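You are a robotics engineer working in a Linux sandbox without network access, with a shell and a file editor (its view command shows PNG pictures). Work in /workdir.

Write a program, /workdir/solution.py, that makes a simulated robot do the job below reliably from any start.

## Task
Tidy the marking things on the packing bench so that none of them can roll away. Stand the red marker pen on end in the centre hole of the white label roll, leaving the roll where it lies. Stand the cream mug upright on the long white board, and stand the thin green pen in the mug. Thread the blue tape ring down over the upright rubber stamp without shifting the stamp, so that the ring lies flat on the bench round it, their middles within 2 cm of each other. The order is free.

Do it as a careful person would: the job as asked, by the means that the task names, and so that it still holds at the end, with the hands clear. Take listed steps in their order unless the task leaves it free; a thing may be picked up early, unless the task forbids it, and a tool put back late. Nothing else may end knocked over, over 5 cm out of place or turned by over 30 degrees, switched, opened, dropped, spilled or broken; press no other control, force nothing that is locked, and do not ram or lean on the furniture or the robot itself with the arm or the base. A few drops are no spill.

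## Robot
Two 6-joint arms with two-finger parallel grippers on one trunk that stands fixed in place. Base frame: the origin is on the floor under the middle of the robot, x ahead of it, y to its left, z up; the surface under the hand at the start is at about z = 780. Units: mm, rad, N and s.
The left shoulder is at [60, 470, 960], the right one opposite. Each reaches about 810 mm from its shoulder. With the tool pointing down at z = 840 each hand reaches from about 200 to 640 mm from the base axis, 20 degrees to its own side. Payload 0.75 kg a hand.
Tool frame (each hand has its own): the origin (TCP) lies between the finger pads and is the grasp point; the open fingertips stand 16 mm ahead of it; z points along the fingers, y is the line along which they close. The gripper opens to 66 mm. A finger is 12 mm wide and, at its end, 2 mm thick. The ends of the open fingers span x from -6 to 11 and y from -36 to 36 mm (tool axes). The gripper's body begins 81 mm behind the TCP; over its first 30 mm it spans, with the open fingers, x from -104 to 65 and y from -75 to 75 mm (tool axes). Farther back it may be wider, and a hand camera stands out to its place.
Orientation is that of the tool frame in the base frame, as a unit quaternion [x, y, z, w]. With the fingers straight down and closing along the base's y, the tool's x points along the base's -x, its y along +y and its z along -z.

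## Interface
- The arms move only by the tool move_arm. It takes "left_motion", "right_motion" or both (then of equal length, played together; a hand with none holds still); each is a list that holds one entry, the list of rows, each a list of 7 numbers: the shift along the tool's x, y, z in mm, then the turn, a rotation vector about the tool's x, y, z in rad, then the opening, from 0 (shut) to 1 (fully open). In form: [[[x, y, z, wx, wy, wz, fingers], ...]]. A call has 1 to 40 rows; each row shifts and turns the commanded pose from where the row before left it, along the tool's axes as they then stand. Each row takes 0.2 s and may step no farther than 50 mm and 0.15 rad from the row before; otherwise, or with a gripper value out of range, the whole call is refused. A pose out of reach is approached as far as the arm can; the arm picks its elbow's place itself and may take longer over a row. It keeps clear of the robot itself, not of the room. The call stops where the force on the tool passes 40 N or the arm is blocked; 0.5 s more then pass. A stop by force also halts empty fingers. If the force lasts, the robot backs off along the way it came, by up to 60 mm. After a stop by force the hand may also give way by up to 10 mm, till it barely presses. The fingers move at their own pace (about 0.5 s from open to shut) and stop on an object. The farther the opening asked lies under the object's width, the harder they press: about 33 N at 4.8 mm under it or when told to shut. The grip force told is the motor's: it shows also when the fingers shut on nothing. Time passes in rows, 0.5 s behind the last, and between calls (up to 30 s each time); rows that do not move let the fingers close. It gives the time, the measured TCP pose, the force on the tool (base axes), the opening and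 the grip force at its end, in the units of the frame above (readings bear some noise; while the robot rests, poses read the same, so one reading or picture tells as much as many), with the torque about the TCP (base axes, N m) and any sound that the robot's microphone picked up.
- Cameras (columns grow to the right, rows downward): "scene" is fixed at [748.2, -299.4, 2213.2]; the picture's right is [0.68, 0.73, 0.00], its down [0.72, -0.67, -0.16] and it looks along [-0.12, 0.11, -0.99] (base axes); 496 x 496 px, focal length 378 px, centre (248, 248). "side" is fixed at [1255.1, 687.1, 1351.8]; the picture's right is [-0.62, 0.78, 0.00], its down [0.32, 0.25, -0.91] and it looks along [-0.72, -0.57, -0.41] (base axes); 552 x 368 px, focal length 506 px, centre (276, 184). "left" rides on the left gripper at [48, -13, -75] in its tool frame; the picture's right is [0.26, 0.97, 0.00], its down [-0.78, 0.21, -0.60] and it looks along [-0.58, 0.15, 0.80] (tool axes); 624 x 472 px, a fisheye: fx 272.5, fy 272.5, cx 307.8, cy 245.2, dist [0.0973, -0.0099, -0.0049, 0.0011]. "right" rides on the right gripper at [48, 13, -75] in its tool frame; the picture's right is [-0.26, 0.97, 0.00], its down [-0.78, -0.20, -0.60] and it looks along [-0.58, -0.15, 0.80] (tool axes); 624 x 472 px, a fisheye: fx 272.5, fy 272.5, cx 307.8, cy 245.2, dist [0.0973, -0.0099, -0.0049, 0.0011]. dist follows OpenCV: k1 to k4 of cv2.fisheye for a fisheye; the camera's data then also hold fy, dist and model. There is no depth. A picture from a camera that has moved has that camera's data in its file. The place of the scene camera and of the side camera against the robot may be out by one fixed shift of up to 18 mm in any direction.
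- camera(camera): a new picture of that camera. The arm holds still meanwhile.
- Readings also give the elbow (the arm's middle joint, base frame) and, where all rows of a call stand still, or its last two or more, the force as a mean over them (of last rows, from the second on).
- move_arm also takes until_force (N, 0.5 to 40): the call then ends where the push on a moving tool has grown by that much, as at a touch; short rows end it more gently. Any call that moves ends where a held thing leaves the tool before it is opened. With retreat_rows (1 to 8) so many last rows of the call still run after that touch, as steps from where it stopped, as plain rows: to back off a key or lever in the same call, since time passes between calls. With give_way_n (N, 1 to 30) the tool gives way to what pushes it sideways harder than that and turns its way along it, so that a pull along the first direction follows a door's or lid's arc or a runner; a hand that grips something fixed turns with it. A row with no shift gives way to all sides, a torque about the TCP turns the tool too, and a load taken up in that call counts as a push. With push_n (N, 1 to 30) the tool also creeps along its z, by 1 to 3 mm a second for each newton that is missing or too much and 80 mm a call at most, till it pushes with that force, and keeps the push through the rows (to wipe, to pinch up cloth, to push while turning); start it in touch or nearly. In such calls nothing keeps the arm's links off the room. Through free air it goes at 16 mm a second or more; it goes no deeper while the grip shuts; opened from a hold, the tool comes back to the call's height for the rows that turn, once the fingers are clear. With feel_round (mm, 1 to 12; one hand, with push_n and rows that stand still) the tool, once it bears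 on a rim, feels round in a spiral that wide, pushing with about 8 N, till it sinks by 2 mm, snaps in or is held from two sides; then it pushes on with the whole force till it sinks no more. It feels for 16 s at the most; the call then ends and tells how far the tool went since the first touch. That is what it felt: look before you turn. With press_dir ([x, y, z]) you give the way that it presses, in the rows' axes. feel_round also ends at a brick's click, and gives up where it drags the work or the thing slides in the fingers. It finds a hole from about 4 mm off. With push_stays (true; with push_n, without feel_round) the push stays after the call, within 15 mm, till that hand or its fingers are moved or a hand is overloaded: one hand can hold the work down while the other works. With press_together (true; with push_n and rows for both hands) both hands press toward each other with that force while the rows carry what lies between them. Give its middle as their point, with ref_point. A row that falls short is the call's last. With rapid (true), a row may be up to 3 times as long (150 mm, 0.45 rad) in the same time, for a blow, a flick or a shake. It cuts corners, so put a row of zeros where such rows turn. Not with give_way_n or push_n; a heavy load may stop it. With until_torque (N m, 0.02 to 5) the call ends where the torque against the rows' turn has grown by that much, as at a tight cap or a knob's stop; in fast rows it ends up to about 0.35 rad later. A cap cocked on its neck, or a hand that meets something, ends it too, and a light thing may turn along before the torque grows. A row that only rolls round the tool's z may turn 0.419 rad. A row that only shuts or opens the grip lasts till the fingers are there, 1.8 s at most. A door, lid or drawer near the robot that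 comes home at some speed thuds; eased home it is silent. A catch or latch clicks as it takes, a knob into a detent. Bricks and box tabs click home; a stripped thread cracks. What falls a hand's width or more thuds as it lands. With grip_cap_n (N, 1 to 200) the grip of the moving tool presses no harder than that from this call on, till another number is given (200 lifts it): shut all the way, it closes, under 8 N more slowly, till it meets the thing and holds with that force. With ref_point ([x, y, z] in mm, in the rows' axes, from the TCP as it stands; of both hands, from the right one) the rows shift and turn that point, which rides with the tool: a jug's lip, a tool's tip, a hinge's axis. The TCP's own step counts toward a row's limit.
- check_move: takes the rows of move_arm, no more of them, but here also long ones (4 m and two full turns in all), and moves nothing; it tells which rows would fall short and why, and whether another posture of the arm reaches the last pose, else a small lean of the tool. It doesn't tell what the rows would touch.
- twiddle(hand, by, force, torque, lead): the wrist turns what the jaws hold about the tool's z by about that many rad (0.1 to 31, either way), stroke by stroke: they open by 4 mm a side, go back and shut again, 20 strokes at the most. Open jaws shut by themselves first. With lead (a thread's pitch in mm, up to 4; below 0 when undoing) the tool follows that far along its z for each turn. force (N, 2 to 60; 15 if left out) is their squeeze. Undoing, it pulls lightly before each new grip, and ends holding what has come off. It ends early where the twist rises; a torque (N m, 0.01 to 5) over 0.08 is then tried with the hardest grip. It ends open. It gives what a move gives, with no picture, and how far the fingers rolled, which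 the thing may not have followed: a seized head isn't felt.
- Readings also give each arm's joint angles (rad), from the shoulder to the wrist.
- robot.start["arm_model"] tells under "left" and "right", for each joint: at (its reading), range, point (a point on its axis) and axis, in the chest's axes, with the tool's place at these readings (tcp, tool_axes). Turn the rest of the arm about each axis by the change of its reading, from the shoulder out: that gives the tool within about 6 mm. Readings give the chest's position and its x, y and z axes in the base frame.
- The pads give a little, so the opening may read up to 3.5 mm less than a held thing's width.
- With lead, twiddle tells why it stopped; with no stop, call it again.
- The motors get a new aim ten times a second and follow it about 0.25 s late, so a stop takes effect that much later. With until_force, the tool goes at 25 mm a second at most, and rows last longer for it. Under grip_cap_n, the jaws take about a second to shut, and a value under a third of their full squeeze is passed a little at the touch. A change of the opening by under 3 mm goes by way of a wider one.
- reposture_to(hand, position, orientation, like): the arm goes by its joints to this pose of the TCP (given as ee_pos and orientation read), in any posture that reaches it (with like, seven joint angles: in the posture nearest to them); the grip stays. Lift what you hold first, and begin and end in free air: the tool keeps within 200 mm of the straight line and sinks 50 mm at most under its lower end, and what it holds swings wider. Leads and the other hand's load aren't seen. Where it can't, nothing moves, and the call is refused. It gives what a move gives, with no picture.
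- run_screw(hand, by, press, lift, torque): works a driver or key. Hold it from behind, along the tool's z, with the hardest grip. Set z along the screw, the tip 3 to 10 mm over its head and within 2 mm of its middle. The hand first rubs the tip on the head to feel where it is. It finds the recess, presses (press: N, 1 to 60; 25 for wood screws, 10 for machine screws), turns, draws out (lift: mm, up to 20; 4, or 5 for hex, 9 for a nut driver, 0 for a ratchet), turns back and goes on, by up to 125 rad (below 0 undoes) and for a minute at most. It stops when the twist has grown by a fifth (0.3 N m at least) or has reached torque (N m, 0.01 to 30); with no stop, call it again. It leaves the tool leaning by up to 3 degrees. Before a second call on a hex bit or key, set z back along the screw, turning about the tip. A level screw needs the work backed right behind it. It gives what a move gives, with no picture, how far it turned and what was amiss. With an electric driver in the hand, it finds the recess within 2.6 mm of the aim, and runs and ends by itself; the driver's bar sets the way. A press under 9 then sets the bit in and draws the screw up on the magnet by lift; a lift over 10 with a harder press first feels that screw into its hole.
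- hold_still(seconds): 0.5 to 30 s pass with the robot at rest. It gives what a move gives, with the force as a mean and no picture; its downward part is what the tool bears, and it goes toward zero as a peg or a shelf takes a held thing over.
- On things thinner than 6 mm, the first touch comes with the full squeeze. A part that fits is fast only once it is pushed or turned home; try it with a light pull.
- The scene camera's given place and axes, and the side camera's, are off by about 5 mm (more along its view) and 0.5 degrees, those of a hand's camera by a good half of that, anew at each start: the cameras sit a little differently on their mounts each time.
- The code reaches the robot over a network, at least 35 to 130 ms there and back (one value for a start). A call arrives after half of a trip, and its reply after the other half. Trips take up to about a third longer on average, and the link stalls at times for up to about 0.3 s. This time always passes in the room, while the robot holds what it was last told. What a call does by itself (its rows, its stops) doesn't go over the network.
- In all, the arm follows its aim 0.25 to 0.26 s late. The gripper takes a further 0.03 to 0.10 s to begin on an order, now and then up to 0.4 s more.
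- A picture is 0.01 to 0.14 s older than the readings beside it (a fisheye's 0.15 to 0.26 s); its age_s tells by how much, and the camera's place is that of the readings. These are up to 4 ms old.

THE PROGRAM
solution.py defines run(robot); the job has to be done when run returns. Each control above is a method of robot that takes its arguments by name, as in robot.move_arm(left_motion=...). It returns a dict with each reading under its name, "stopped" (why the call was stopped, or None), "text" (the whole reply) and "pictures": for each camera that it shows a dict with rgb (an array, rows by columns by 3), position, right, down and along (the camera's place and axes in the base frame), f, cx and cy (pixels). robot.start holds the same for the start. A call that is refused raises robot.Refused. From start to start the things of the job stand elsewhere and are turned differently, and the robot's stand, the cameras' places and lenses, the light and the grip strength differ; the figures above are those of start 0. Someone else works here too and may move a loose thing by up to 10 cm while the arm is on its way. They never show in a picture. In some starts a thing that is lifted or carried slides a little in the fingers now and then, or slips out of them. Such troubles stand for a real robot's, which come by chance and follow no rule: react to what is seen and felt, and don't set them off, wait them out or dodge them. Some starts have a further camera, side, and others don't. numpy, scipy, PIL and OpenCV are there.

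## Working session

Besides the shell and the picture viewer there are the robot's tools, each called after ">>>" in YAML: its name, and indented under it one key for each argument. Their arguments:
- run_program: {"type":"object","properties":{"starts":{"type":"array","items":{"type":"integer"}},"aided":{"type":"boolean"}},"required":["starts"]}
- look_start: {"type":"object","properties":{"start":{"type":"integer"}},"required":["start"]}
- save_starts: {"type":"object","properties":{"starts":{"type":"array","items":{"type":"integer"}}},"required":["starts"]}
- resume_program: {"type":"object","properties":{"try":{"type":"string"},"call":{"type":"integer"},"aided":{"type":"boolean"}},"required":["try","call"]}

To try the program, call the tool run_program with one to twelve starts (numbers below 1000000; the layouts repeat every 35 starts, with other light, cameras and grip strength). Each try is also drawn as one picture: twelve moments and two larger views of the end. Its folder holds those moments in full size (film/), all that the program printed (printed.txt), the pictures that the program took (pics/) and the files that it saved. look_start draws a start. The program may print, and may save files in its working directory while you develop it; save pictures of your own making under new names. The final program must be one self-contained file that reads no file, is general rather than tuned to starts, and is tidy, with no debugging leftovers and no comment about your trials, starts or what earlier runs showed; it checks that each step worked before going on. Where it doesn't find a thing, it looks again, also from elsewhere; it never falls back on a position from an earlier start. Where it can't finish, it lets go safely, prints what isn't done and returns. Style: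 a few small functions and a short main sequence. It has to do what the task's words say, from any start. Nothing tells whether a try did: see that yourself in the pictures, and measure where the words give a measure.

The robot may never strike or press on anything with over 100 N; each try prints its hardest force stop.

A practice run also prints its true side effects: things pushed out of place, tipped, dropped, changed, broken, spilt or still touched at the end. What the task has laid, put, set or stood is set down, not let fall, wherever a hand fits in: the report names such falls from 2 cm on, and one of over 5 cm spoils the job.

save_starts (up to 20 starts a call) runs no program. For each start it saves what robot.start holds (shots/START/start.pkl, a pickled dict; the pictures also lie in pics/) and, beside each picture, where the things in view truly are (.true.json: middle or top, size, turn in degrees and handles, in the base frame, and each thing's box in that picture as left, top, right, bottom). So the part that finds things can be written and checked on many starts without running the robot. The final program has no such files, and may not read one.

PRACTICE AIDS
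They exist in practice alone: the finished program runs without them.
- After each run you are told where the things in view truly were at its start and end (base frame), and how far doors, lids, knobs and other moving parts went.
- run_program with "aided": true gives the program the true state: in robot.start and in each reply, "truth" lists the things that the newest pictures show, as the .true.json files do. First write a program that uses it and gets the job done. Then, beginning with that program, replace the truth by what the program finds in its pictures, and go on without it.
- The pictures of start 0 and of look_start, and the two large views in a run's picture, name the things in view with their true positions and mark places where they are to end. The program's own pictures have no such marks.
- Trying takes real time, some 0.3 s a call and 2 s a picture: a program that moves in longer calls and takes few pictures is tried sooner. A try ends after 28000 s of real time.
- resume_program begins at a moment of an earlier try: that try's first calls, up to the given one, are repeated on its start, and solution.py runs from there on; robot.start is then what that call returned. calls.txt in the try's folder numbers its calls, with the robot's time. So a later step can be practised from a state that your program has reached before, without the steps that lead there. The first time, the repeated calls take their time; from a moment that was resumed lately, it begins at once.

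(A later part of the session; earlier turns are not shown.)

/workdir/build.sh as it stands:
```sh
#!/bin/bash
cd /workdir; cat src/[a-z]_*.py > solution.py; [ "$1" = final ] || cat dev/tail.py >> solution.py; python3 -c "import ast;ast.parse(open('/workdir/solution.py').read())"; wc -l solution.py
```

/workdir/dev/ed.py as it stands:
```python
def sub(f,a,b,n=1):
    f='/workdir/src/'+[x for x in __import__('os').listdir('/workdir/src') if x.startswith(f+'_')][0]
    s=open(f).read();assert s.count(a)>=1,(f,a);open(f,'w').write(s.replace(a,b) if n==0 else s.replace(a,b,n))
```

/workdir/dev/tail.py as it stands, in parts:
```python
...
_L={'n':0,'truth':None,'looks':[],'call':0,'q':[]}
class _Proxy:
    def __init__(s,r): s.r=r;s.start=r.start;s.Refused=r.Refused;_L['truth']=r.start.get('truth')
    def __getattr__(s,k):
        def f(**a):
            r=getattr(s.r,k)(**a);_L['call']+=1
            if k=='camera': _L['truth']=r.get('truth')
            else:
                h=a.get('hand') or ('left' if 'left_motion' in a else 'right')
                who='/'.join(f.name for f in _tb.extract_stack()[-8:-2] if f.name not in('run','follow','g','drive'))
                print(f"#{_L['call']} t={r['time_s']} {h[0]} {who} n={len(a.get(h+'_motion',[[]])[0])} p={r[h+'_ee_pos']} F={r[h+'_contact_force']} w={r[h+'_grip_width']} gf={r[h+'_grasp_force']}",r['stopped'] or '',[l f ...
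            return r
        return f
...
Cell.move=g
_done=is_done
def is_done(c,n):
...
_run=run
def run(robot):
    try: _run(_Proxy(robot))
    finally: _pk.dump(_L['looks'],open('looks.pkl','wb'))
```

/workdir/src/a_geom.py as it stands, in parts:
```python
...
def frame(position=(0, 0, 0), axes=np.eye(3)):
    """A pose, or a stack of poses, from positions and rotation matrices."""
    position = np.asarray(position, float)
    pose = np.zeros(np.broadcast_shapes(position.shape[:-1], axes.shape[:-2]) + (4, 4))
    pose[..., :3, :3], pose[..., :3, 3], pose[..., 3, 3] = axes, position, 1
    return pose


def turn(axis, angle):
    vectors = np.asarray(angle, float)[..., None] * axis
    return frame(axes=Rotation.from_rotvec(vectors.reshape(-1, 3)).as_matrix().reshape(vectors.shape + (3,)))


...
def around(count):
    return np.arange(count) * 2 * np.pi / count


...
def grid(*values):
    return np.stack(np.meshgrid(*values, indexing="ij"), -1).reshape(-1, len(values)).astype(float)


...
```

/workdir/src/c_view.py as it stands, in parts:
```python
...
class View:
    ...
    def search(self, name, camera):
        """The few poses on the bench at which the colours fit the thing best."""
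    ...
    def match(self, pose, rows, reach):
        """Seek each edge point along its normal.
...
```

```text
5 pen l  1.5 p[252. -24. 794.] lean10 q3 1.29 c 39.0 22.0 -> p[703. 285. 917.] lean-75 [-0.06  0.84  1.24 -1.69  0.81  2.03] [2. 0.] c 15.0 53.0 1.9s
6 pen l  0.9 p[320.  70. 793.] lean20 q3 1.82 c 13.0 34.0 -> p[643. 147. 918.] lean-75 [-0.74  0.87  1.18  1.62  0.89 -1.98] [ 2. -2.] c 16.0 43.0 0.1s
7 pen l  1.6 p[305.  92. 795.] lean-15 q3 1.89 c 70.0 28.0 -> p[731. 332. 920.] lean75 [-0.01  0.86  1.19 -1.71  0.74 -1.14] [0. 0.] c 20.0 54.0 0.7s
8 pen l  2.0 p[235.  98. 794.] lean5 q3 1.9 c 12.0 32.0 -> p[708. 275. 915.] lean-75 [-0.09  0.86  1.21 -1.71  0.78  2.02] [-0. -5.] c 13.0 47.0 1.8s
9 pen l  1.6 p[258.  46. 794.] lean10 q3 1.72 c 39.0 25.0 -> p[681. 114. 923.] lean-85 [-0.68  0.95  1.12  2.1   0.7  -2.28] [-2.  2.] c 18.0 61.0 0.5s
10 pen l  1.7 p[252.  65. 795.] lean-10 q3 1.83 c 21.0 30.0 -> p[653. 216. 919.] lean80 [-0.68  0.89  1.2   1.65  1.08  1.07] [0. 0.] c 16.0 45.0 1.4s
11 pen r RELAY 2.3 p[ 304. -233.  793.] lean20 q3 2.08 c 83.0 29.0 -> p[287. -69. 793.] lean20 [0.92 0.56 1.75 0.48 0.75 1.62] [265. -30.] c 22.0 46.0 0.4s
11 pen l  1.8 p[246.   3. 795.] lean-15 q3 1.65 c 12.0 23.0 -> p[658. 163. 912.] lean70 [-0.69  0.84  1.19  1.53  0.78  1.26] [ 2. -2.] c 15.0 56.0 1.4s
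12 pen l  3.6 p[263. -83. 795.] lean-20 q3 0.88 c 42.0 16.0 -> p[596. 206. 921.] lean70 [-0.16  0.76  1.33 -1.41  1.12 -1.15] [0. 0.] c 24.0 32.0 0.7s
13 pen l  0.7 p[308.  94. 793.] lean20 q3 1.89 c 27.0 36.0 -> p[638. 228. 919.] lean-70 [-0.68  0.82  1.22  1.41  1.06 -1.92] [0. 0.] c 18.0 62.0 0.2s
14 pen l  0.8 p[311.  -7. 793.] lean15 q3 1.36 c 24.0 23.0 -> p[643. 239. 918.] lean-75 [-0.67  0.88  1.16  1.48  1.15 -1.98] [0. 0.] c 16.0 38.0 0.2s
15 pen l  1.6 p[285. -31. 795.] lean-15 q3 1.37 c 50.0 23.0 -> p[658. 250. 912.] lean70 [-0.62  0.83  1.22  1.45  1.    1.22] [-0. -2.] c 15.0 52.0 1.0s
16 pen l  0.6 p[301.  52. 793.] lean25 q3 1.82 c 17.0 35.0 -> p[608. 107. 920.] lean-65 [-0.8   0.8   1.19  1.35  0.82 -1.75] [0. 0.] c 20.0 65.0 0.2s
17 pen l  1.9 p[318.  27. 794.] lean10 q3 1.12 c 9.0 33.0 -> p[738. 251. 917.] lean-80 [-0.49  0.96  1.07  1.86  0.7  -2.08] [0. 0.] c 12.0 56.0 1.0s
18 pen l  0.9 p[289. -21. 793.] lean15 q3 1.23 c 37.0 23.0 -> p[684. 197. 918.] lean-75 [-0.63  0.9   1.13  1.62  0.84 -1.95] [0. 0.] c 16.0 59.0 0.2s
19 pen l  1.4 p[343.  24. 794.] lean10 q3 1.12 c 36.0 33.0 -> p[664.  83. 917.] lean-80 [-0.72  0.94  1.1   1.96  0.62 -2.15] [0. 0.] c 12.0 56.0 1.3s
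0 tape r  1.0 p[ 434. -303.  801.] leannan q3 1.84 c 114.0 89.0 -> p[ 441. -143.  801.] leannan [ 0.71  0.71  1.37 -0.    1.06  2.28] [0. 0.] c 7.0 25.0 7.7s
1 tape r  3.5 p[ 299. -230.  800.] lean20 q3 2.05 c 97.0 61.0 -> p[450.  -1. 800.] lean20 [0.8  0.94 0.98 0.29 0.99 2.24] [0. 0.] c 7.0 28.0 1.4s
2 tape r  1.1 p[ 257. -174.  801.] lean-0 q3 2.07 c 36.0 49.0 -> p[ 429. -152.  801.] leannan [ 0.71  0.67  1.46 -0.    1.02  2.28] [0. 0.] c 7.0 25.0 8.1s
3 tape r  1.1 p[ 303. -153.  801.] lean-0 q3 1.89 c 80.0 59.0 -> p[ 493. -175.  801.] lean-0 [ 0.6   0.78  1.24 -0.    1.12  2.17] [0. 0.] c 7.0 25.0 9.2s
4 tape r  3.5 p[ 253. -218.  800.] lean20 q3 2.13 c 56.0 61.0 -> p[450.  -1. 800.] lean20 [0.8  0.94 0.98 0.29 0.99 2.24] [0. 0.] c 7.0 28.0 1.7s
5 tape r  3.1 p[ 372. -298.  800.] lean15 q3 2.04 c 155.0 72.0 -> p[ 542. -125.  800.] lean15 [0.55 0.93 0.97 0.24 1.09 2.12] [0. 0.] c 6.0 27.0 3.5s
6 tape r  1.2 p[ 287. -242.  801.] lean-0 q3 2.21 c 65.0 52.0 -> p[269. -58. 801.] lean-0 [ 1.1   0.6   1.59  0.    0.95 -0.47] [0. 0.] c 7.0 25.0 5.5s
7 tape r  1.1 p[ 363. -264.  801.] lean-0 q3 2.03 c 139.0 83.0 -> p[356. -51. 801.] leannan [ 0.96  0.75  1.31  0.    1.09 -0.61] [0. 0.] c 7.0 25.0 5.5s
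8 tape r  1.4 p[ 315. -160.  801.] lean5 q3 1.92 c 93.0 69.0 -> p[427. -52. 801.] lean5 [0.83 0.85 1.1  0.07 1.12 2.37] [0. 0.] c 7.0 25.0 9.4s
9 tape r  1.2 p[ 304. -266.  801.] lean-0 q3 2.22 c 86.0 40.0 -> p[ 414. -158.  801.] leannan [ 0.72  0.62  1.54  0.    0.98 -0.85] [0. 0.] c 7.0 25.0 8.3s
10 tape r  1.0 p[ 451. -194.  801.] lean-0 q3 1.51 c 81.0 35.0 -> p[400. -56. 801.] leannan [ 0.88  0.82  1.16  0.    1.16 -0.69] [0. 0.] c 7.0 25.0 5.7s
11 tape r  1.1 p[ 395. -394.  801.] lean-0 q3 2.12 c 134.0 72.0 -> p[ 504. -231.  801.] lean-0 [ 0.49  0.72  1.36  0.    1.06 -1.08] [0. 0.] c 7.0 25.0 8.6s
12 tape r  1.3 p[ 399. -382.  801.] lean5 q3 2.1 c 177.0 92.0 -> p[460. -95. 801.] lean5 [0.73 0.83 1.15 0.07 1.11 2.27] [0. 0.] c 7.0 25.0 6.2s
13 tape r  1.1 p[ 345. -204.  801.] lean-0 q3 1.93 c 81.0 30.0 -> p[377. -81. 801.] lean-0 [ 0.89  0.71  1.38  0.    1.06 -0.68] [0. 0.] c 7.0 25.0 7.3s
14 tape r  1.4 p[ 268. -297.  801.] lean5 q3 2.34 c 49.0 53.0 -> p[ 407. -128.  801.] lean5 [ 0.8   0.7   1.39 -0.07  1.11 -0.74] [0. 0.] c 7.0 25.0 6.7s
15 tape r  1.3 p[ 503. -229.  801.] lean5 q3 1.43 c 72.0 55.0 -> p[ 485. -110.  801.] lean5 [0.68 0.87 1.08 0.07 1.14 2.22] [0. 0.] c 7.0 25.0 4.8s
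16 tape r  1.1 p[ 336. -171.  801.] lean-0 q3 1.86 c 56.0 28.0 -> p[358. -58. 801.] lean-0 [ 0.94  0.73  1.34  0.    1.07 -0.63] [0. 0.] c 7.0 25.0 5.1s
17 tape r  1.2 p[ 295. -268.  801.] lean-0 q3 2.25 c 75.0 56.0 -> p[ 452. -184.  801.] lean-0 [ 0.63  0.66  1.47  0.    1.01 -0.94] [0. 0.] c 7.0 25.0 5.1s
18 tape r  1.1 p[ 359. -317.  801.] lean-0 q3 2.15 c 135.0 90.0 -> p[364. -96. 801.] lean-0 [ 0.89  0.65  1.49  0.    1.   -0.68] [0. 0.] c 7.0 25.0 8.8s
19 tape r  1.1 p[ 355. -248.  801.] lean-0 q3 2.02 c 78.0 29.0 -> p[ 386. -128.  801.] lean-0 [ 0.81  0.62  1.54  0.    0.98 -0.76] [0. 0.] c 7.0 25.0 8.6s
```

```bash
cd /workdir/dev && python3 - <<'E'
from ed import sub
sub('f','grid(around(24), np.arange(-20, 21, 5)).T\n    tools = turn(Z, heading) @ frame(25','grid(around(8), np.arange(-20, 21, 5)).T\n    tools = turn(Z, heading) @ frame(25')
E
cd .. && ./build.sh
```

```text
1173 solution.py
```

>>> run_program:
  starts: [0,10]
  aided: true

```text
start 0: the program ran to its end; ended at 249 s after 120 calls; force stops 0; side effects: none; picture: runs/006_start0/film.png
truly, at the start (base frame, mm): marker pen middle [236.0, 150.0, 789.0], turned -104.0 degrees; large label roll middle [361.0, 46.0, 801.0], turned -70.0 degrees; mug middle [480.0, 424.0, 827.0], turned 81.0 degrees; stop board middle [730.0, 118.0, 788.0], turned -66.0 degrees; pen middle [313.0, -84.0, 785.0], turned -54.0 degrees; masking tape middle [435.0, -300.0, 792.0], turned -25.0 degrees; packing bench top top [550.0, -440.0, 780.0], turned -90.0 degrees; rubber stamp middle [441.0, -140.0, 819.0], turned -90.0 degrees; backing paper strip middle [485.0, 0.0, 780.0], its own corners [[457.0, 82.0, 780.0], [484.0, -86.0, 781.0], [513.0, -82.0, 781.0], [487.0,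 86.0, 780.0]], 100% lying open
truly, at the end (base frame, mm): marker pen middle [361.0, 49.0, 847.0], turned -118.0 degrees; large label roll middle [361.0, 46.0, 801.0], turned -70.0 degrees; mug middle [621.0, 98.0, 843.0], turned 77.0 degrees; stop board middle [730.0, 118.0, 788.0], turned -66.0 degrees; pen middle [604.0, 99.0, 870.0], turned -52.0 degrees; masking tape middle [440.0, -138.0, 792.0], turned -29.0 degrees; packing bench top top [550.0, -440.0, 780.0], turned -90.0 degrees
truly, parts that move: bulb box flap turns from 0 (shut) to 150 (open) degrees: 0 at the start, 0 to 0 on the way, 0 at the end; bulb box flap turns from 0 (shut) to 150 (open) degrees: 0 at the start, 0 to 0 on the way, 0 at the end; bulb box flap turns from 0 (shut) to 150 (open) degrees: 0 at the start, 0 to 0 on the way, 0 at the end; bulb box flap turns from 0 (shut) to 150 (open) degrees: 0 at the start, 0 to 0 on the way, 0 at the end
8.9, 51.3, 897.4] F=[-15.6, 10.5, 4.2] w=15.5 gf=33.2  
     miss [-0.6 -0.7 -1.4] [ 0. -0. -2.] offs [-1. -8.  2. -8.  3.  2.] q [-0.56  0.8   1.44 -1.36  1.5   2.22]
#109 t=229.6 l lower/settle/move n=4 p=[358.8, 51.2, 897.9] F=[-3.3, 1.4, -3.6] w=15.5 gf=32.6  
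     miss [-0.7 -0.8 -0.9] [ 2. -1. -3.] offs [  1. -11.   4.  -7.   3.   4.] q [-0.56  0.8   1.44 -1.36  1.5   2.22]
#110 t=231.0 l lower/settle/move n=4 p=[360.1, 51.6, 898.5] F=[13.3, -8.1, -7.4] w=15.5 gf=32.9  
     miss [ 0.5 -0.3 -0.4] [ 1. -3.  0.] offs [  1. -15.   8.  -5.  -0.   3.] q [-0.56  0.8   1.44 -1.36  1.5   2.22]
#111 t=232.9 l place/lower/move n=6 p=[359.8, 52.3, 881.5] F=[-6.5, 4.3, 4.7] w=15.5 gf=33.0  
     miss [0.3 0.3 2.5] [-2.  1.  3.] offs [-0. -8.  5. -5.  1.  4.] q [-0.56  0.83  1.44 -1.36  1.49  2.25]
#112 LOOK42 left [] 0.5s fing=None | tape q0.99 [ 1.1 -2.4  0.8] tilt 0/0 | roll q0.97 [ 2.  -1.8 -0.2] tilt 0/0 | stamp q0.91 [ 1.5 -2.6 -0.1] tilt 0/0 | marker* q0.91 [ 2.7 -2.2 -0.9] tilt 1/89 MISSED 
#113 t=235.0 l lower/settle/move n=4 p=[360.4, 52.0, 878.2] F=[-14.6, 10.3, 6.2] w=15.5 gf=33.0  
     miss [ 0.2  0.4 -0.7] [-3.  2. -2.] offs [-1. -7.  2. -5.  4.  3.] q [-0.56  0.85  1.43 -1.36  1.5   2.24]
#114 t=236.9 l place/lower/move n=6 p=[359.7, 52.0, 849.8] F=[-16.1, 11.9, 9.3] w=15.5 gf=32.4  
     miss [-0.3  0.3  2.6] [-2. -4. -4.] offs [-1. -1. -4. -0.  3.  8.] q [-0.56  0.91  1.41 -1.36  1.49  2.29]
#115 LOOK43 left [] 0.5s fing=0.6 | tape q0.99 [ 1.2 -2.3  0.9] tilt 0/0 | roll q0.66 [ 2.1 -1.8 -0.2] tilt 0/0 | stamp q0.97 [ 1.5 -2.6 -0.1] tilt 0/0 | marker* q0.98 [ 2.4 -3.  -1.7] tilt 0/89 MISSED 
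#116 t=238.8 l <genexpr>/attempt/place/let_go/grip n=2 p=[359.9, 51.9, 846.4] F=[-15.5, 9.5, 7.6] w=39.5 gf=0.0  
#117 t=241.1 l place/let_go/move n=8 p=[361.5, 50.3, 929.4] F=[10.7, -6.4, -8.0] w=39.5 gf=0.0  
     miss [ 1.  -1.4 -7.9] [ 9. -0. -5.] offs [  0. -25.  13.  -5.  -2.   5.] q [-0.56  0.75  1.41 -1.34  1.53  2.13]
#118 t=244.2 l is_done/inspect/look_at/travel n=12 p=[378.5, 108.7, 1088.0] F=[5.8, -3.9, -2.4] w=39.5 gf=0.2  
#119 LOOK44 left [] 0.9s fing=0.85 | tape q1.0 [ 0.6 -3.1  0.7] tilt 0/0 | roll q0.97 [ 1.6 -2.6 -0.2] tilt 0/0 | stamp q1.0 [ 0.9 -3.5 -0.2] tilt 0/0 | marker q0.93 [ 2.4 -2.5  1. ] tilt 2/90 | mug q0.8 [ 0.9 -3.6  2.5] tilt 1/0 | board q0.97 [ 1.1 -4.2  0.1] tilt 0/0 | pen q0.76 [-3.9  2.4  2.5] tilt 172/106 MISSED 
DONE? marker True
#120 t=249.3 l park/travel n=17 p=[265.7, 563.4, 1040.2] F=[12.2, 4.0, 8.2] w=39.5 gf=0.1

start 10: the program ran to its end; ended at 232 s after 113 calls; force stops 0; side effects: none; picture: runs/006_start10/film.png
truly, at the start (base frame, mm): marker pen middle [295.0, 184.0, 789.0], turned -141.0 degrees; large label roll middle [403.0, 70.0, 801.0], turned -92.0 degrees; mug middle [421.0, 394.0, 827.0], turned -150.0 degrees; stop board middle [701.0, 106.0, 788.0], turned -161.0 degrees; pen middle [274.0, 26.0, 785.0], turned -61.0 degrees; masking tape middle [450.0, -197.0, 792.0], turned 94.0 degrees; packing bench top top [550.0, -390.0, 780.0], turned -90.0 degrees; rubber stamp middle [400.0, -59.0, 819.0], turned -90.0 degrees; backing paper strip middle [485.0, 50.0, 780.0], its own corners [[457.0, 132.0, 780.0], [484.0, -36.0, 781.0], [513.0, -32.0, 781.0], [487.0, 136.0, 780.0]], 100% lying open
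truly, at the end (base frame, mm): marker pen middle [404.0, 72.0, 847.0], turned -111.0 degrees; large label roll middle [403.0, 70.0, 801.0], turned -92.0 degrees; mug middle [667.0, 204.0, 843.0], turned -69.0 degrees; stop board middle [701.0, 106.0, 788.0], turned -161.0 degrees; pen middle [639.0, 222.0, 871.0], turned -6.0 degrees; masking tape middle [398.0, -60.0, 792.0], turned 129.0 degrees; packing bench top top [550.0, -390.0, 780.0], turned -90.0 degrees
truly, parts that move: bulb box flap turns from 0 (shut) to 150 (open) degrees: 0 at the start, 0 to 0 on the way, 0 at the end; bulb box flap turns from 0 (shut) to 150 (open) degrees: 0 at the start, 0 to 0 on the way, 0 at the end; bulb box flap turns from 0 (shut) to 150 (open) degrees: 0 at the start, 0 to 0 on the way, 0 at the end
 -0.7] tilt 2/88 MISSED 
#101 t=210.6 l lower/settle/move n=4 p=[425.6, 81.5, 930.3] F=[4.7, -2.8, 3.0] w=15.6 gf=25.4  
     miss [ 2.9 -0.3  2.5] [-3. -2.  5.] offs [ 2. -8.  7. -5.  6. 13.] q [-0.43  0.81  1.39 -1.48  1.55  2.23]
#102 t=212.0 l lower/settle/move n=4 p=[424.0, 82.9, 927.3] F=[8.9, -3.6, 0.4] w=15.6 gf=25.1  
     miss [ 1.3  1.2 -0.2] [-3. -3.  7.] offs [ -2. -10.   6.  -2.   4.   4.] q [-0.43  0.81  1.4  -1.48  1.55  2.24]
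#103 t=213.4 l lower/settle/move n=4 p=[422.4, 82.5, 926.4] F=[1.2, -0.2, -3.1] w=15.6 gf=24.6  
     miss [-0.3  0.9 -1.1] [ 1.  1. -7.] offs [ -3. -10.   3.  -4.   4.   8.] q [-0.43  0.81  1.4  -1.48  1.54  2.23]
#104 t=215.2 l place/lower/move n=6 p=[420.7, 80.3, 907.4] F=[-11.4, 6.2, 4.9] w=15.6 gf=25.1  
     miss [-2.8 -1.  -0. ] [12. -4.  0.] offs [  1. -13.   6.  -6.  -4.   7.] q [-0.44  0.86  1.39 -1.48  1.55  2.27]
#105 LOOK42 left [] 0.6s fing=None | tape q1.0 [-1.3  0.7  1. ] tilt 0/0 | roll q1.0 [-0.9 -0.  -0.2] tilt 0/0 | stamp q0.82 [-1.6 -0.2 -0.1] tilt 0/0 | marker* q0.93 [-0.1 -0.8 -1.5] tilt 1/89 MISSED 
#106 t=217.4 l lower/settle/move n=4 p=[424.7, 81.5, 907.6] F=[16.6, -7.5, -8.7] w=15.6 gf=25.1  
     miss [ 0.5 -0.5  0.1] [-7. -3.  4.] offs [  1. -12.   2.   1.  -0.   1.] q [-0.43  0.85  1.39 -1.48  1.53  2.25]
#107 t=219.4 l place/lower/move n=7 p=[426.0, 81.9, 877.1] F=[-13.9, 6.6, 7.4] w=15.6 gf=24.8  
     miss [1.  0.3 2. ] [ 1. -0. -4.] offs [ -0. -10.   6.  -1.  -3.  10.] q [-0.43  0.92  1.36 -1.47  1.53  2.29]
#108 LOOK43 left [] 0.3s fing=None | roll q0.93 [-0.8 -0.2 -0.1] tilt 0/0 | stamp q0.77 [-1.5 -0.3 -0.1] tilt 0/0 | marker* q0.94 [ 1.1 -0.  -1.7] tilt 1/89 MISSED 
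#109 t=221.1 l <genexpr>/attempt/place/let_go/grip n=2 p=[426.7, 81.7, 875.3] F=[-8.3, 3.7, 5.7] w=39.8 gf=0.1  
#110 t=223.3 l place/let_go/move n=8 p=[426.6, 83.2, 960.5] F=[9.2, -5.3, -6.8] w=39.8 gf=0.1  
     miss [ 2.7  0.1 -3.2] [-9.  1. -0.] offs [ -3. -16.   8.   2.   4.   5.] q [-0.43  0.75  1.38 -1.47  1.55  2.14]
#111 t=226.6 l is_done/inspect/look_at/travel n=13 p=[398.6, 131.9, 1095.5] F=[-2.8, 2.3, -9.6] w=39.8 gf=0.0  
#112 LOOK44 left [] 1.1s fing=0.98 | tape q0.99 [-1.4  0.6  1. ] tilt 0/0 | roll q0.94 [-0.9 -0.2 -0.1] tilt 0/0 | stamp q0.99 [-1.6 -0.4 -0.1] tilt 0/0 | marker q0.91 [ 0.2 -0.4 -0.6] tilt 2/90 | mug q0.86 [-6.8 -3.7  2. ] tilt 1/0 | board q0.93 [-0.2 -2.   0.1] tilt 0/0 MISSED 
DONE? marker True
#113 t=231.4 l park/travel n=15 p=[269.7, 548.5, 1046.9] F=[10.7, 4.8, 6.4] w=39.8 gf=0.0
```

View /workdir/runs/006_start0/film.png

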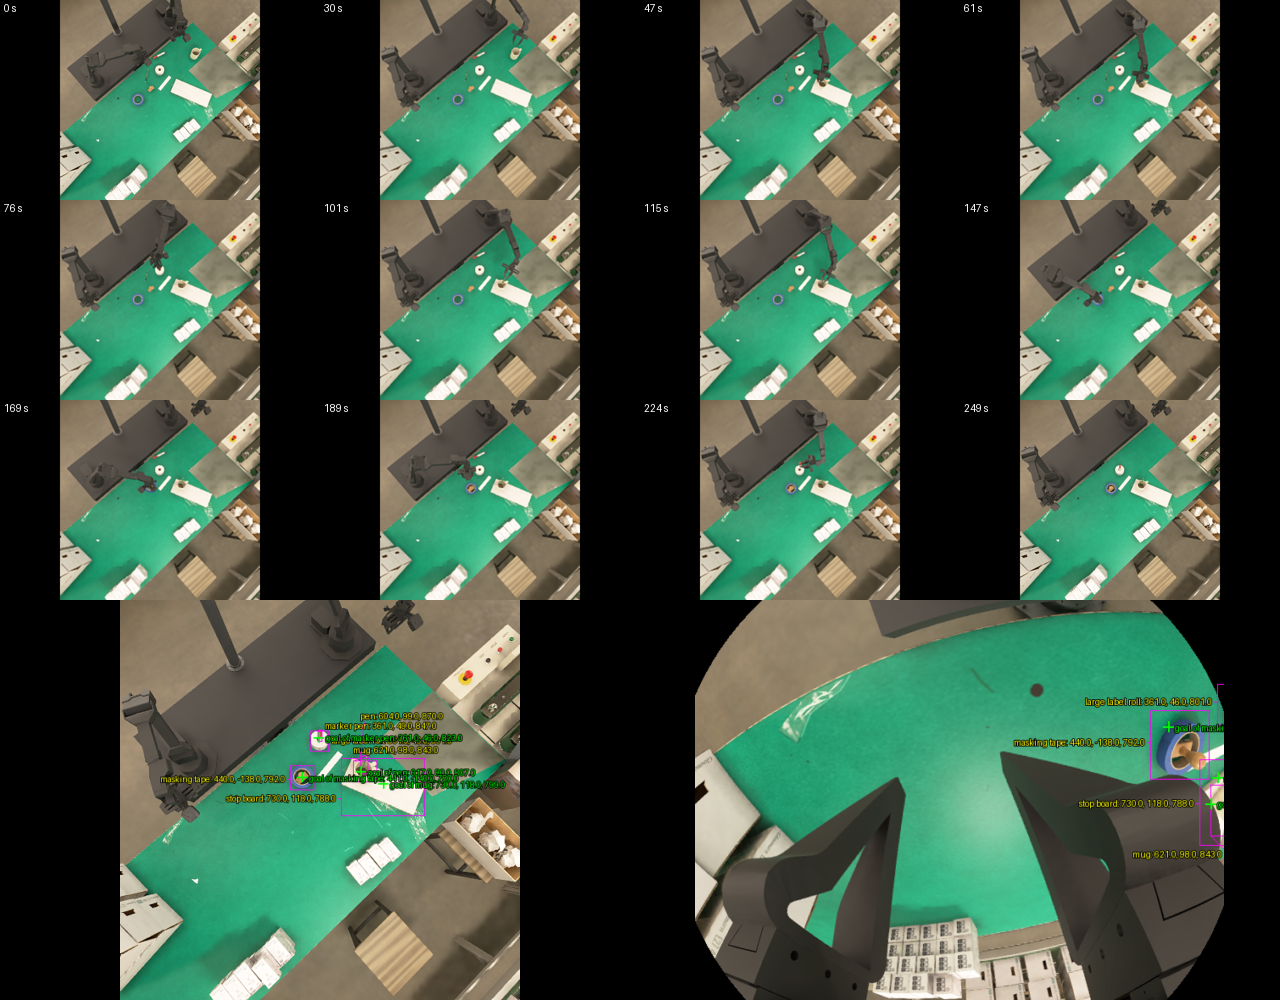

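```bash
cd /workdir && cat > dev/log.py <<'E'
"""log.py RUN [from to]: compact log showing only the things of the current job"""
import sys,re
L=open(f'/workdir/runs/{sys.argv[1]}/printed.txt').read().split('\n')
a,b=(int(sys.argv[2]),int(sys.argv[3])) if len(sys.argv)>2 else (0,9999)
pair={'board':'mug','mug':'pen','stamp':'tape','roll':'marker'};cur=['mug','board'];n=0;out=[]
for l in L:
    m=re.match(r'#(\d+)',l)
    if m: n=int(m[1])
    m=re.search(r"LOOK\d+ \w+ \['(\w+)'\]",l)
    if m and '*' not in l:
        for t,o in pair.items():
            if o==m[1]: cur=[o,t]
    if not a<=n<=b: continue
    if 'LOOK' in l:
        l,ms=l.split('MISSED');p=l.split(' | ');l=re.sub(r' [\d.]+s fing=',' f',p[0])+' '+'|'.join(x for x in p[1:] if x.split(' ')[0].strip('*') in cur)+('MISSED'+ms if ms.strip() else '')
    l=l.replace('<genexpr>/','').replace('attempt/','').replace('is_done/','').replace('inspect/look_at/','insp/')
    l=re.sub(r'(p|F)=\[([^\]]*)\]',lambda m:m[1]+str([round(float(x)) for x in m[2].split(',')]).replace(' ',''),l)
    l=re.sub(r' gf=\S+| t=\S+| n=\d+','',l);l=re.sub(r' +',' ',l).replace('[ ','[').replace(' ]',']')
    if l.startswith(' miss'): out[-1]+=l.split(']')[0]+']'
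    else: out.append(l)
print('\n'.join(out))
E
python3 dev/log.py 006_start0
```

```text
#0 LOOK0 scene ['tape', 'roll', 'stamp', 'marker', 'mug', 'board', 'pen'] fNone mug q0.95 [10.6 1.1 0.5] tilt 0/0|board q1.0 [4.1 2.5 0.] tilt 0/0
#0 LOOK1 left ['tape', 'roll', 'stamp', 'marker', 'mug', 'board', 'pen'] f1.0 mug q0.86 [1. 3.9 0.5] tilt 0/0|board q0.98 [-2.1 1.7 0.] tilt 0/0
#0 LOOK2 right ['tape', 'roll', 'stamp', 'marker', 'mug', 'board', 'pen'] f0.98 board q1.0 [-0.2 -1.3 0.1] tilt 0/0MISSED ['mug']
#1 r look_at/use/park/travel p[273,-554,1038] F[12,-4,6] w=66.0 
#2 l prepare/insp/travel p[477,447,1043] F[-18,-1,-8] w=66.0 
#3 LOOK3 left ['mug'] f0.98 mug q0.97 [4.9 -5.3 0.7] tilt 0/0 
PLAN left board 1.64 lean -45 [0.13 0.28 2.11 -1.07 0.9 2.12] grip [-25. 27. 91.] -> [588. 53. 887.] -45 [-0.55 0.85 1.01 -0.67 0.71 1.] 0.9s
PLAN none right board 0.0s
#4 l pick/approach/travel p[430,415,940] F[15,3,-2] w=36.0 
#5 LOOK4 left [] f1.0 mug q0.87 [2.3 -2.5 0.8] tilt 0/0|board q0.99 [0.2 -3.8 0.] tilt 0/0
#6 l pick/approach/move p[442,385,906] F[1,1,7] w=36.0  miss [1.2 1. 3.4]
#7 LOOK5 left [] f1.0 mug q0.8 [1.8 -2.1 0.9] tilt 0/0|board q1.0 [-0.3 -3.5 -0.] tilt 0/0
#8 l approach/settle/move p[442,384,902] F[3,1,6] w=36.0  miss [0. 0. 0.5]
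#9 l pick/approach/move p[441,383,869] F[0,1,6] w=36.0  miss [-0.8 -1.2 -0.7]
#10 LOOK6 left [] f0.72 mug q0.87 [1. -2.3 0.9] tilt 0/0|board q0.67 [-0.5 -3.2 -0.1] tilt 0/0
#11 l pick/grip p[441,383,869] F[-3,0,7] w=7.1 
#12 l pick/move p[437,384,887] F[-1,-1,-14] w=5.0  miss [-4. 0.2 -7.7]
#13 LOOK7 left [] fNone mug* q0.83 [-2. -0.6 -1.1] tilt 8/7
PLAN left board 1.13 lean -43 [0.13 0.22 2.12 -0.99 0.94 2.05] grip [-22. 28. 91.] -> [584. 58. 887.] -36 [-0.58 0.86 0.93 -0.39 0.82 0.62] 0.0s
#14 l place/lower/travel p[587,62,932] F[-28,19,-6] w=4.8 
#15 LOOK8 left [] fNone mug* q0.86 [-3.2 -1.7 1.6] tilt 2/2 
#16 l lower/insp/travel p[644,197,930] F[27,-12,-5] w=4.7 
#17 LOOK9 left ['board'] f0.6 mug* q0.91 [-2.8 -1.9 2.8] tilt 4/3|board q0.81 [-0.6 -3.3 -0.1] tilt 0/0 
#18 l place/lower/travel p[582,61,924] F[-28,19,-5] w=4.8 
#19 l place/lower/move p[583,57,911] F[1,0,2] w=4.8  miss [0.7 -0.5 3.]
#20 LOOK10 left [] fNone mug* q0.86 [-2.8 -0. 2.1] tilt 0/1|board q0.9 [-0.6 -3.1 -0.1] tilt 0/0 
#21 l lower/settle/move p[582,57,905] F[-4,3,1] w=4.8  miss [-0.6 -0.8 -1.1]
#22 l lower/settle/move p[582,57,904] F[22,-15,-5] w=4.7  miss [-0.5 -1.1 -1.8]
#23 l lower/settle/move p[582,58,903] F[5,-5,-10] w=4.7  miss [-0.5 0.1 -1.8]
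#24 l place/lower/move p[584,58,887] F[6,-4,4] w=4.7  miss [2.4 0.4 6.6]
#25 LOOK11 left [] f0.58 mug* q0.77 [-2. -0.6 3.] tilt 2/1|board q0.96 [-0.1 -3.2 -0.1] tilt 0/0 
#26 l place/let_go/grip p[583,58,887] F[2,-2,2] w=27.7 
#27 l place/let_go/move p[584,58,943] F[-3,1,-10] w=27.7  miss [-1.1 -0.2 0.4]
#28 l insp/travel p[552,143,1053] F[23,-15,6] w=27.7 
#29 LOOK12 left [] f0.98 mug q0.88 [-1.1 -2.2 3.1] tilt 1/0|board q0.99 [-0.7 -3.4 -0.1] tilt 0/0 
DONE? mug True
#30 l prepare/insp/travel p[335,-12,957] F[0,1,3] w=27.7 
#31 LOOK13 left ['pen'] f1.0 pen q0.87 [0.2 -0.9 0.1] tilt 90/0 
PLAN left mug 1.52 lean -15 [-1.18 0.77 1.3 0.08 0.81 -0.29] grip [-10. 0. -46.] -> [611. 88. 923.] 76 [-0.38 0.85 1.21 -1.67 0.85 -1.11] 0.0s
PLAN right mug 2.98 lean 10 [1.15 0.71 1.41 -0.17 1.11 -0.97] grip [-9. 0. -51.] -> [602. 60. 924.] -90 [0.69 1.08 0.92 2.49 0.53 -2.59] 0.1s
#32 l pick/approach/travel p[281,-37,876] F[0,0,4] w=33.7 
#33 LOOK14 left [] f1.0 mug q0.8 [-1. -2.4 2.6] tilt 1/0|pen q0.95 [0.4 -0.8 0.] tilt 90/0 
#34 l pick/approach/move p[285,-45,825] F[-8,19,2] w=33.7  miss [-3. 3.3 -2.2]
#35 LOOK15 left [] f1.0 pen q0.91 [0.5 -0.8 -0.1] tilt 90/0 
#36 l approach/settle/move p[288,-48,827] F[-9,21,1] w=33.7  miss [0.7 -1.2 0.7]
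#37 l pick/approach/move p[288,-50,796] F[2,-4,9] w=33.7  miss [1.3 -2.6 2.6]
#38 LOOK16 left [] f1.0 pen q0.93 [0.6 -1.2 -0.1] tilt 90/0 
#39 l pick/grip p[289,-49,796] F[-1,-1,8] w=11.2 
#40 l pick/move p[288,-46,814] F[-2,3,-10] w=11.2  miss [-1.2 2.8 -7.]
#41 LOOK17 left [] f0.78 mug q0.86 [-0.8 -2.7 2.4] tilt 2/0|pen* q0.85 [0.8 -1.2 -0.2] tilt 93/13 
PLAN left mug 0.32 lean -15 [-1.19 0.75 1.28 0.12 0.88 -0.31] grip [-9. -2. -45.] -> [613. 87. 921.] 73 [-0.38 0.86 1.17 -1.58 0.83 -1.2] 0.0s
#42 l place/lower/travel p[610,82,1042] F[4,-2,5] w=11.2 
#43 LOOK18 left [] f0.63 mug q0.87 [-0.7 -2.8 2.4] tilt 1/0|pen* q0.94 [-2.1 -3. 0.1] tilt 179/90 
#44 l place/lower/move p[608,85,1019] F[5,-2,6] w=11.2  miss [-1.4 -0. -0.8]
#45 LOOK19 left [] f0.63 mug q0.88 [-0.7 -2.8 2.4] tilt 1/0|pen* q0.94 [-2.1 -4.2 -0.6] tilt 179/91 
#46 l place/lower/move p[610,87,959] F[-3,2,4] w=11.2  miss [1.5 1.3 -0.5]
#47 LOOK20 left [] f0.62 pen* q0.85 [-1.6 -4.6 -1.1] tilt 180/92 
#48 l lower/settle/move p[610,86,963] F[22,-10,-4] w=11.2  miss [1.1 -1. 2.1]
#49 l lower/settle/move p[608,88,957] F[24,-10,-6] w=11.2  miss [-0.4 0.5 -3.7]
#50 l lower/settle/move p[608,88,960] F[18,-6,-8] w=11.2  miss [-0.3 0.9 -0.7]
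#51 l place/lower/move p[607,88,912] F[-16,6,5] w=11.2  miss [-0.8 0.5 -1.4]
#52 LOOK21 left [] f0.58 pen* q0.89 [-1.3 -4.2 -1.9] tilt 180/92 
#53 l place/let_go/grip p[606,88,912] F[-2,1,-1] w=32.2 
#54 l place/let_go/move p[607,87,951] F[-2,2,-9] w=32.2  miss [0.4 -0.6 -1.6]
#55 l insp/travel p[514,141,1093] F[17,-12,6] w=32.2 
#56 LOOK22 left [] f0.97 mug q0.77 [-0.8 -2.7 2.5] tilt 1/0
DONE? pen True
#57 l look_at/use/park/travel p[266,564,1040] F[12,3,5] w=32.2 
#58 r prepare/insp/travel p[432,-261,989] F[-14,-10,-2] w=66.0 
#59 LOOK23 right ['tape'] f1.0 tape q0.99 [2.7 -3. 0.4] tilt 0/0|stamp q0.98 [2.5 -2.4 -0.] tilt 0/0
PLAN none left stamp 0.0s
PLAN right stamp 1.06 lean 0 [0.41 0.47 1.83 -0. 0.84 1.9] grip [-3. 0. 21.] -> [443. -145. 801.] 0 [0.7 0.71 1.37 -0. 1.06 2.27] 3.6s
#60 r pick/approach/travel p[436,-299,888] F[3,1,5] w=30.0 
#61 LOOK24 right [] f0.95 tape q1.0 [2.4 -2.7 0.4] tilt 0/0 
#62 r pick/approach/move p[435,-301,837] F[0,2,5] w=30.0  miss [-0. 1.7 1.8]
#63 LOOK25 right [] f0.72 tape q0.99 [2.2 -2.8 0.4] tilt 0/0 
#64 r approach/settle/move p[435,-303,834] F[2,2,5] w=30.0  miss [0.1 0.3 -0.5]
#65 r pick/approach/move p[435,-304,802] F[0,0,6] w=30.0  miss [-0.4 -0.2 -0.2]
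#66 LOOK26 right [] fNone tape q1.0 [2. -2.8 0.4] tilt 0/0 
#67 r pick/grip p[435,-304,802] F[2,2,7] w=52.4 
#68 r pick/move p[434,-305,823] F[1,0,-11] w=52.4  miss [-1.9 -1.3 -4.6]
#69 LOOK27 right [] f0.6 tape* q1.0 [1. -3.1 -0.4] tilt 1/1 
PLAN right stamp 1.11 lean 3 [0.4 0.42 1.83 0.05 0.91 1.94] grip [-3. -0. 20.] -> [443. -145. 800.] -1 [0.71 0.72 1.36 -0.01 1.07 2.28] 0.1s
#70 r place/lower/travel p[442,-146,908] F[-15,-14,-3] w=52.6 
#71 LOOK28 right [] f0.88 tape* q0.99 [1.5 -2.5 -0.7] tilt 0/1|stamp q0.89 [1.7 -2.4 -0.] tilt 0/0 
#72 r place/lower/move p[439,-141,895] F[-9,-8,1] w=52.6  miss [-0.3 1.6 1.5]
#73 LOOK29 right [] f0.9 tape* q0.98 [1.4 -3.1 -0.5] tilt 0/1|stamp q0.9 [1.8 -2.4 -0.] tilt 0/0 
#74 r lower/settle/move p[439,-141,892] F[18,14,-3] w=52.6  miss [-0.3 1.5 -1.6]
#75 r lower/settle/move p[439,-143,893] F[18,16,-3] w=52.7  miss [-0.1 0. -0.8]
#76 r place/lower/move p[441,-142,835] F[1,1,4] w=52.7  miss [1.3 1. 4.5]
#77 LOOK30 right [] f0.82 tape* q1.0 [1.3 -3.1 0.2] tilt 0/0|stamp q0.99 [1.6 -2.5 -0.] tilt 0/0 
#78 r lower/settle/move p[441,-143,832] F[2,2,4] w=52.8  miss [1.1 -0.4 1.2]
#79 r lower/settle/move p[441,-143,830] F[2,1,4] w=52.8  miss [0.7 -0.8 -0.4]
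#80 r lower/settle/move p[441,-143,830] F[2,1,1] w=52.9  miss [0.4 -0.6 -0.8]
#81 r place/lower/move p[440,-141,813] F[3,1,5] w=52.9  miss [-0.6 2. 1.]
#82 LOOK31 right [] fNone tape* q1.0 [1.4 -3.1 0.8] tilt 1/1|stamp q0.86 [1.1 -2.8 -0.] tilt 0/0 
#83 r place/lower/move p[439,-141,804] F[4,3,10] w=53.0  miss [-0.9 1.4 2.6]
#84 LOOK32 right [] fNone tape* q1.0 [0.6 -2.5 0.2] tilt 0/0|stamp q0.83 [1. -2.9 -0.] tilt 0/0 
#85 r place/let_go/grip p[440,-141,802] F[2,2,5] w=46.0 
#86 r place/let_go/move p[439,-142,896] F[1,1,-8] w=46.0  miss [0.2 -1.4 -6.8]
#87 r insp/travel p[387,-114,977] F[2,0,-9] w=46.0 
#88 LOOK33 right [] f1.0 tape q1.0 [0.9 -2.8 1.2] tilt 0/0|stamp q0.93 [1.3 -2.8 -0.] tilt 0/0
DONE? tape True
#89 r prepare/insp/travel p[257,80,975] F[-9,-22,-3] w=46.0 
#90 LOOK34 right ['marker'] f0.6 marker q0.91 [3.6 -1.1 -0.3] tilt 90/0 
PLAN left roll 1.66 lean 10 [-1.14 0.46 1.88 0.13 0.94 0.6] grip [-8. 0. 11.] -> [367. 50. 858.] -80 [-0.55 0.91 1.41 -1.4 1.49 2.32] 0.5s
PLAN right roll 4.9 lean -20 [1.28 0.86 1.14 0.02 0.8 -0.05] grip [-9. -0. 37.] -> [367. 36. 885.] 70 [0.71 0.88 1.22 1.35 1.24 1.11] 0.2s
#91 r approach/use/park/travel p[273,-552,1039] F[12,-3,4] w=46.0 
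#92 l pick/approach/travel p[236,132,883] F[-5,14,1] w=41.2 
#93 LOOK35 left [] f0.77 marker q0.96 [3.9 -0.9 -0.4] tilt 90/0
#94 l pick/approach/move p[239,139,831] F[1,-4,6] w=41.2  miss [-0.2 -1.4 2.]
#95 LOOK36 left [] f0.73 marker q0.98 [3.8 -0.9 -0.4] tilt 90/0 
#96 l pick/approach/move p[239,140,795] F[0,-2,6] w=41.2  miss [0.7 -0.3 -0.9]
#97 LOOK37 left [] fNone marker q0.99 [3.7 -0.9 -0.4] tilt 90/0 
#98 l pick/grip p[239,140,795] F[0,1,5] w=15.5 
#99 l pick/move p[239,142,817] F[-2,3,-10] w=15.5  miss [-1. 2. -3.6]
#100 LOOK38 left [] fNone marker* q0.98 [3.6 -1.3 -1.2] tilt 90/2 
PLAN left roll 0.45 lean 11 [-1.14 0.41 1.88 0.16 0.99 0.61] grip [-7. -0. 9.] -> [367. 50. 856.] -80 [-0.55 0.92 1.41 -1.4 1.5 2.32] 0.0s
#101 l place/lower/travel p[359,50,917] F[-15,9,4] w=15.5 
#102 LOOK39 left [] fNone marker* q0.95 [2.7 -2.3 -1.3] tilt 1/90 
#103 l lower/insp/travel p[441,186,905] F[17,-6,-6] w=15.5 
#104 LOOK40 left ['roll'] fNone roll q0.97 [1.9 -1.8 -0.2] tilt 0/0|marker* q0.99 [4. -3.7 -1.7] tilt 19/70
#105 l place/lower/travel p[361,54,918] F[3,0,4] w=15.5 
#106 l place/lower/move p[358,53,900] F[4,0,4] w=15.5  miss [-1.4 0.6 0.4]
#107 LOOK41 left [] fNone marker* q0.99 [2.9 -3.2 -1.8] tilt 0/89 
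#108 l lower/settle/move p[359,51,897] F[-16,10,4] w=15.5  miss [-0.6 -0.7 -1.4]
#109 l lower/settle/move p[359,51,898] F[-3,1,-4] w=15.5  miss [-0.7 -0.8 -0.9]
#110 l lower/settle/move p[360,52,898] F[13,-8,-7] w=15.5  miss [0.5 -0.3 -0.4]
#111 l place/lower/move p[360,52,882] F[-6,4,5] w=15.5  miss [0.3 0.3 2.5]
#112 LOOK42 left [] fNone roll q0.97 [2. -1.8 -0.2] tilt 0/0|marker* q0.91 [2.7 -2.2 -0.9] tilt 1/89 
#113 l lower/settle/move p[360,52,878] F[-15,10,6] w=15.5  miss [0.2 0.4 -0.7]
#114 l place/lower/move p[360,52,850] F[-16,12,9] w=15.5  miss [-0.3 0.3 2.6]
#115 LOOK43 left [] f0.6 roll q0.66 [2.1 -1.8 -0.2] tilt 0/0|marker* q0.98 [2.4 -3. -1.7] tilt 0/89 
#116 l place/let_go/grip p[360,52,846] F[-16,10,8] w=39.5 
#117 l place/let_go/move p[362,50,929] F[11,-6,-8] w=39.5  miss [1. -1.4 -7.9]
#118 l insp/travel p[378,109,1088] F[6,-4,-2] w=39.5 
#119 LOOK44 left [] f0.85 roll q0.97 [1.6 -2.6 -0.2] tilt 0/0|marker q0.93 [2.4 -2.5 1.] tilt 2/90
DONE? marker True
#120 l park/travel p[266,563,1040] F[12,4,8] w=39.5 
```

```bash
cd /workdir && python3 - <<'E'
s=open('dev/tail.py').read()
s=s.replace("class _Proxy:","""_log=open('log.txt','w');_print=print
def print(*a):
    _print(*a,file=_log,flush=True)
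    t=' '.join(map(str,a))
    if not t.startswith(('#','PLAN','  ','DONE')) or 'stopped' in t or 'sound' in t: _print(f"#{_L['call']}",t[-230:])
class _Proxy:""")
s=s.replace("    try: _run(_Proxy(robot))","    try: _run(_Proxy(robot));_print('picks',_L.get('picks'))")
s=s.replace("_done=is_done","""_prep=prepare
def prepare(c,n):
    _L['picks']=_L.get('picks','')+' '+n;return _prep(c,n)
_done=is_done""")
open('dev/tail.py','w').write(s)
E
sed -i 's/printed.txt/log.txt/' dev/log.py; for r in runs/006*; do cp $r/printed.txt $r/log.txt; done; ./build.sh; du -sh runs/006_start0; df -h /workdir | tail -1
```

```text
1181 solution.py
63M	runs/006_start0
/dev/vda        252G  1.9G   80G   3% /
```

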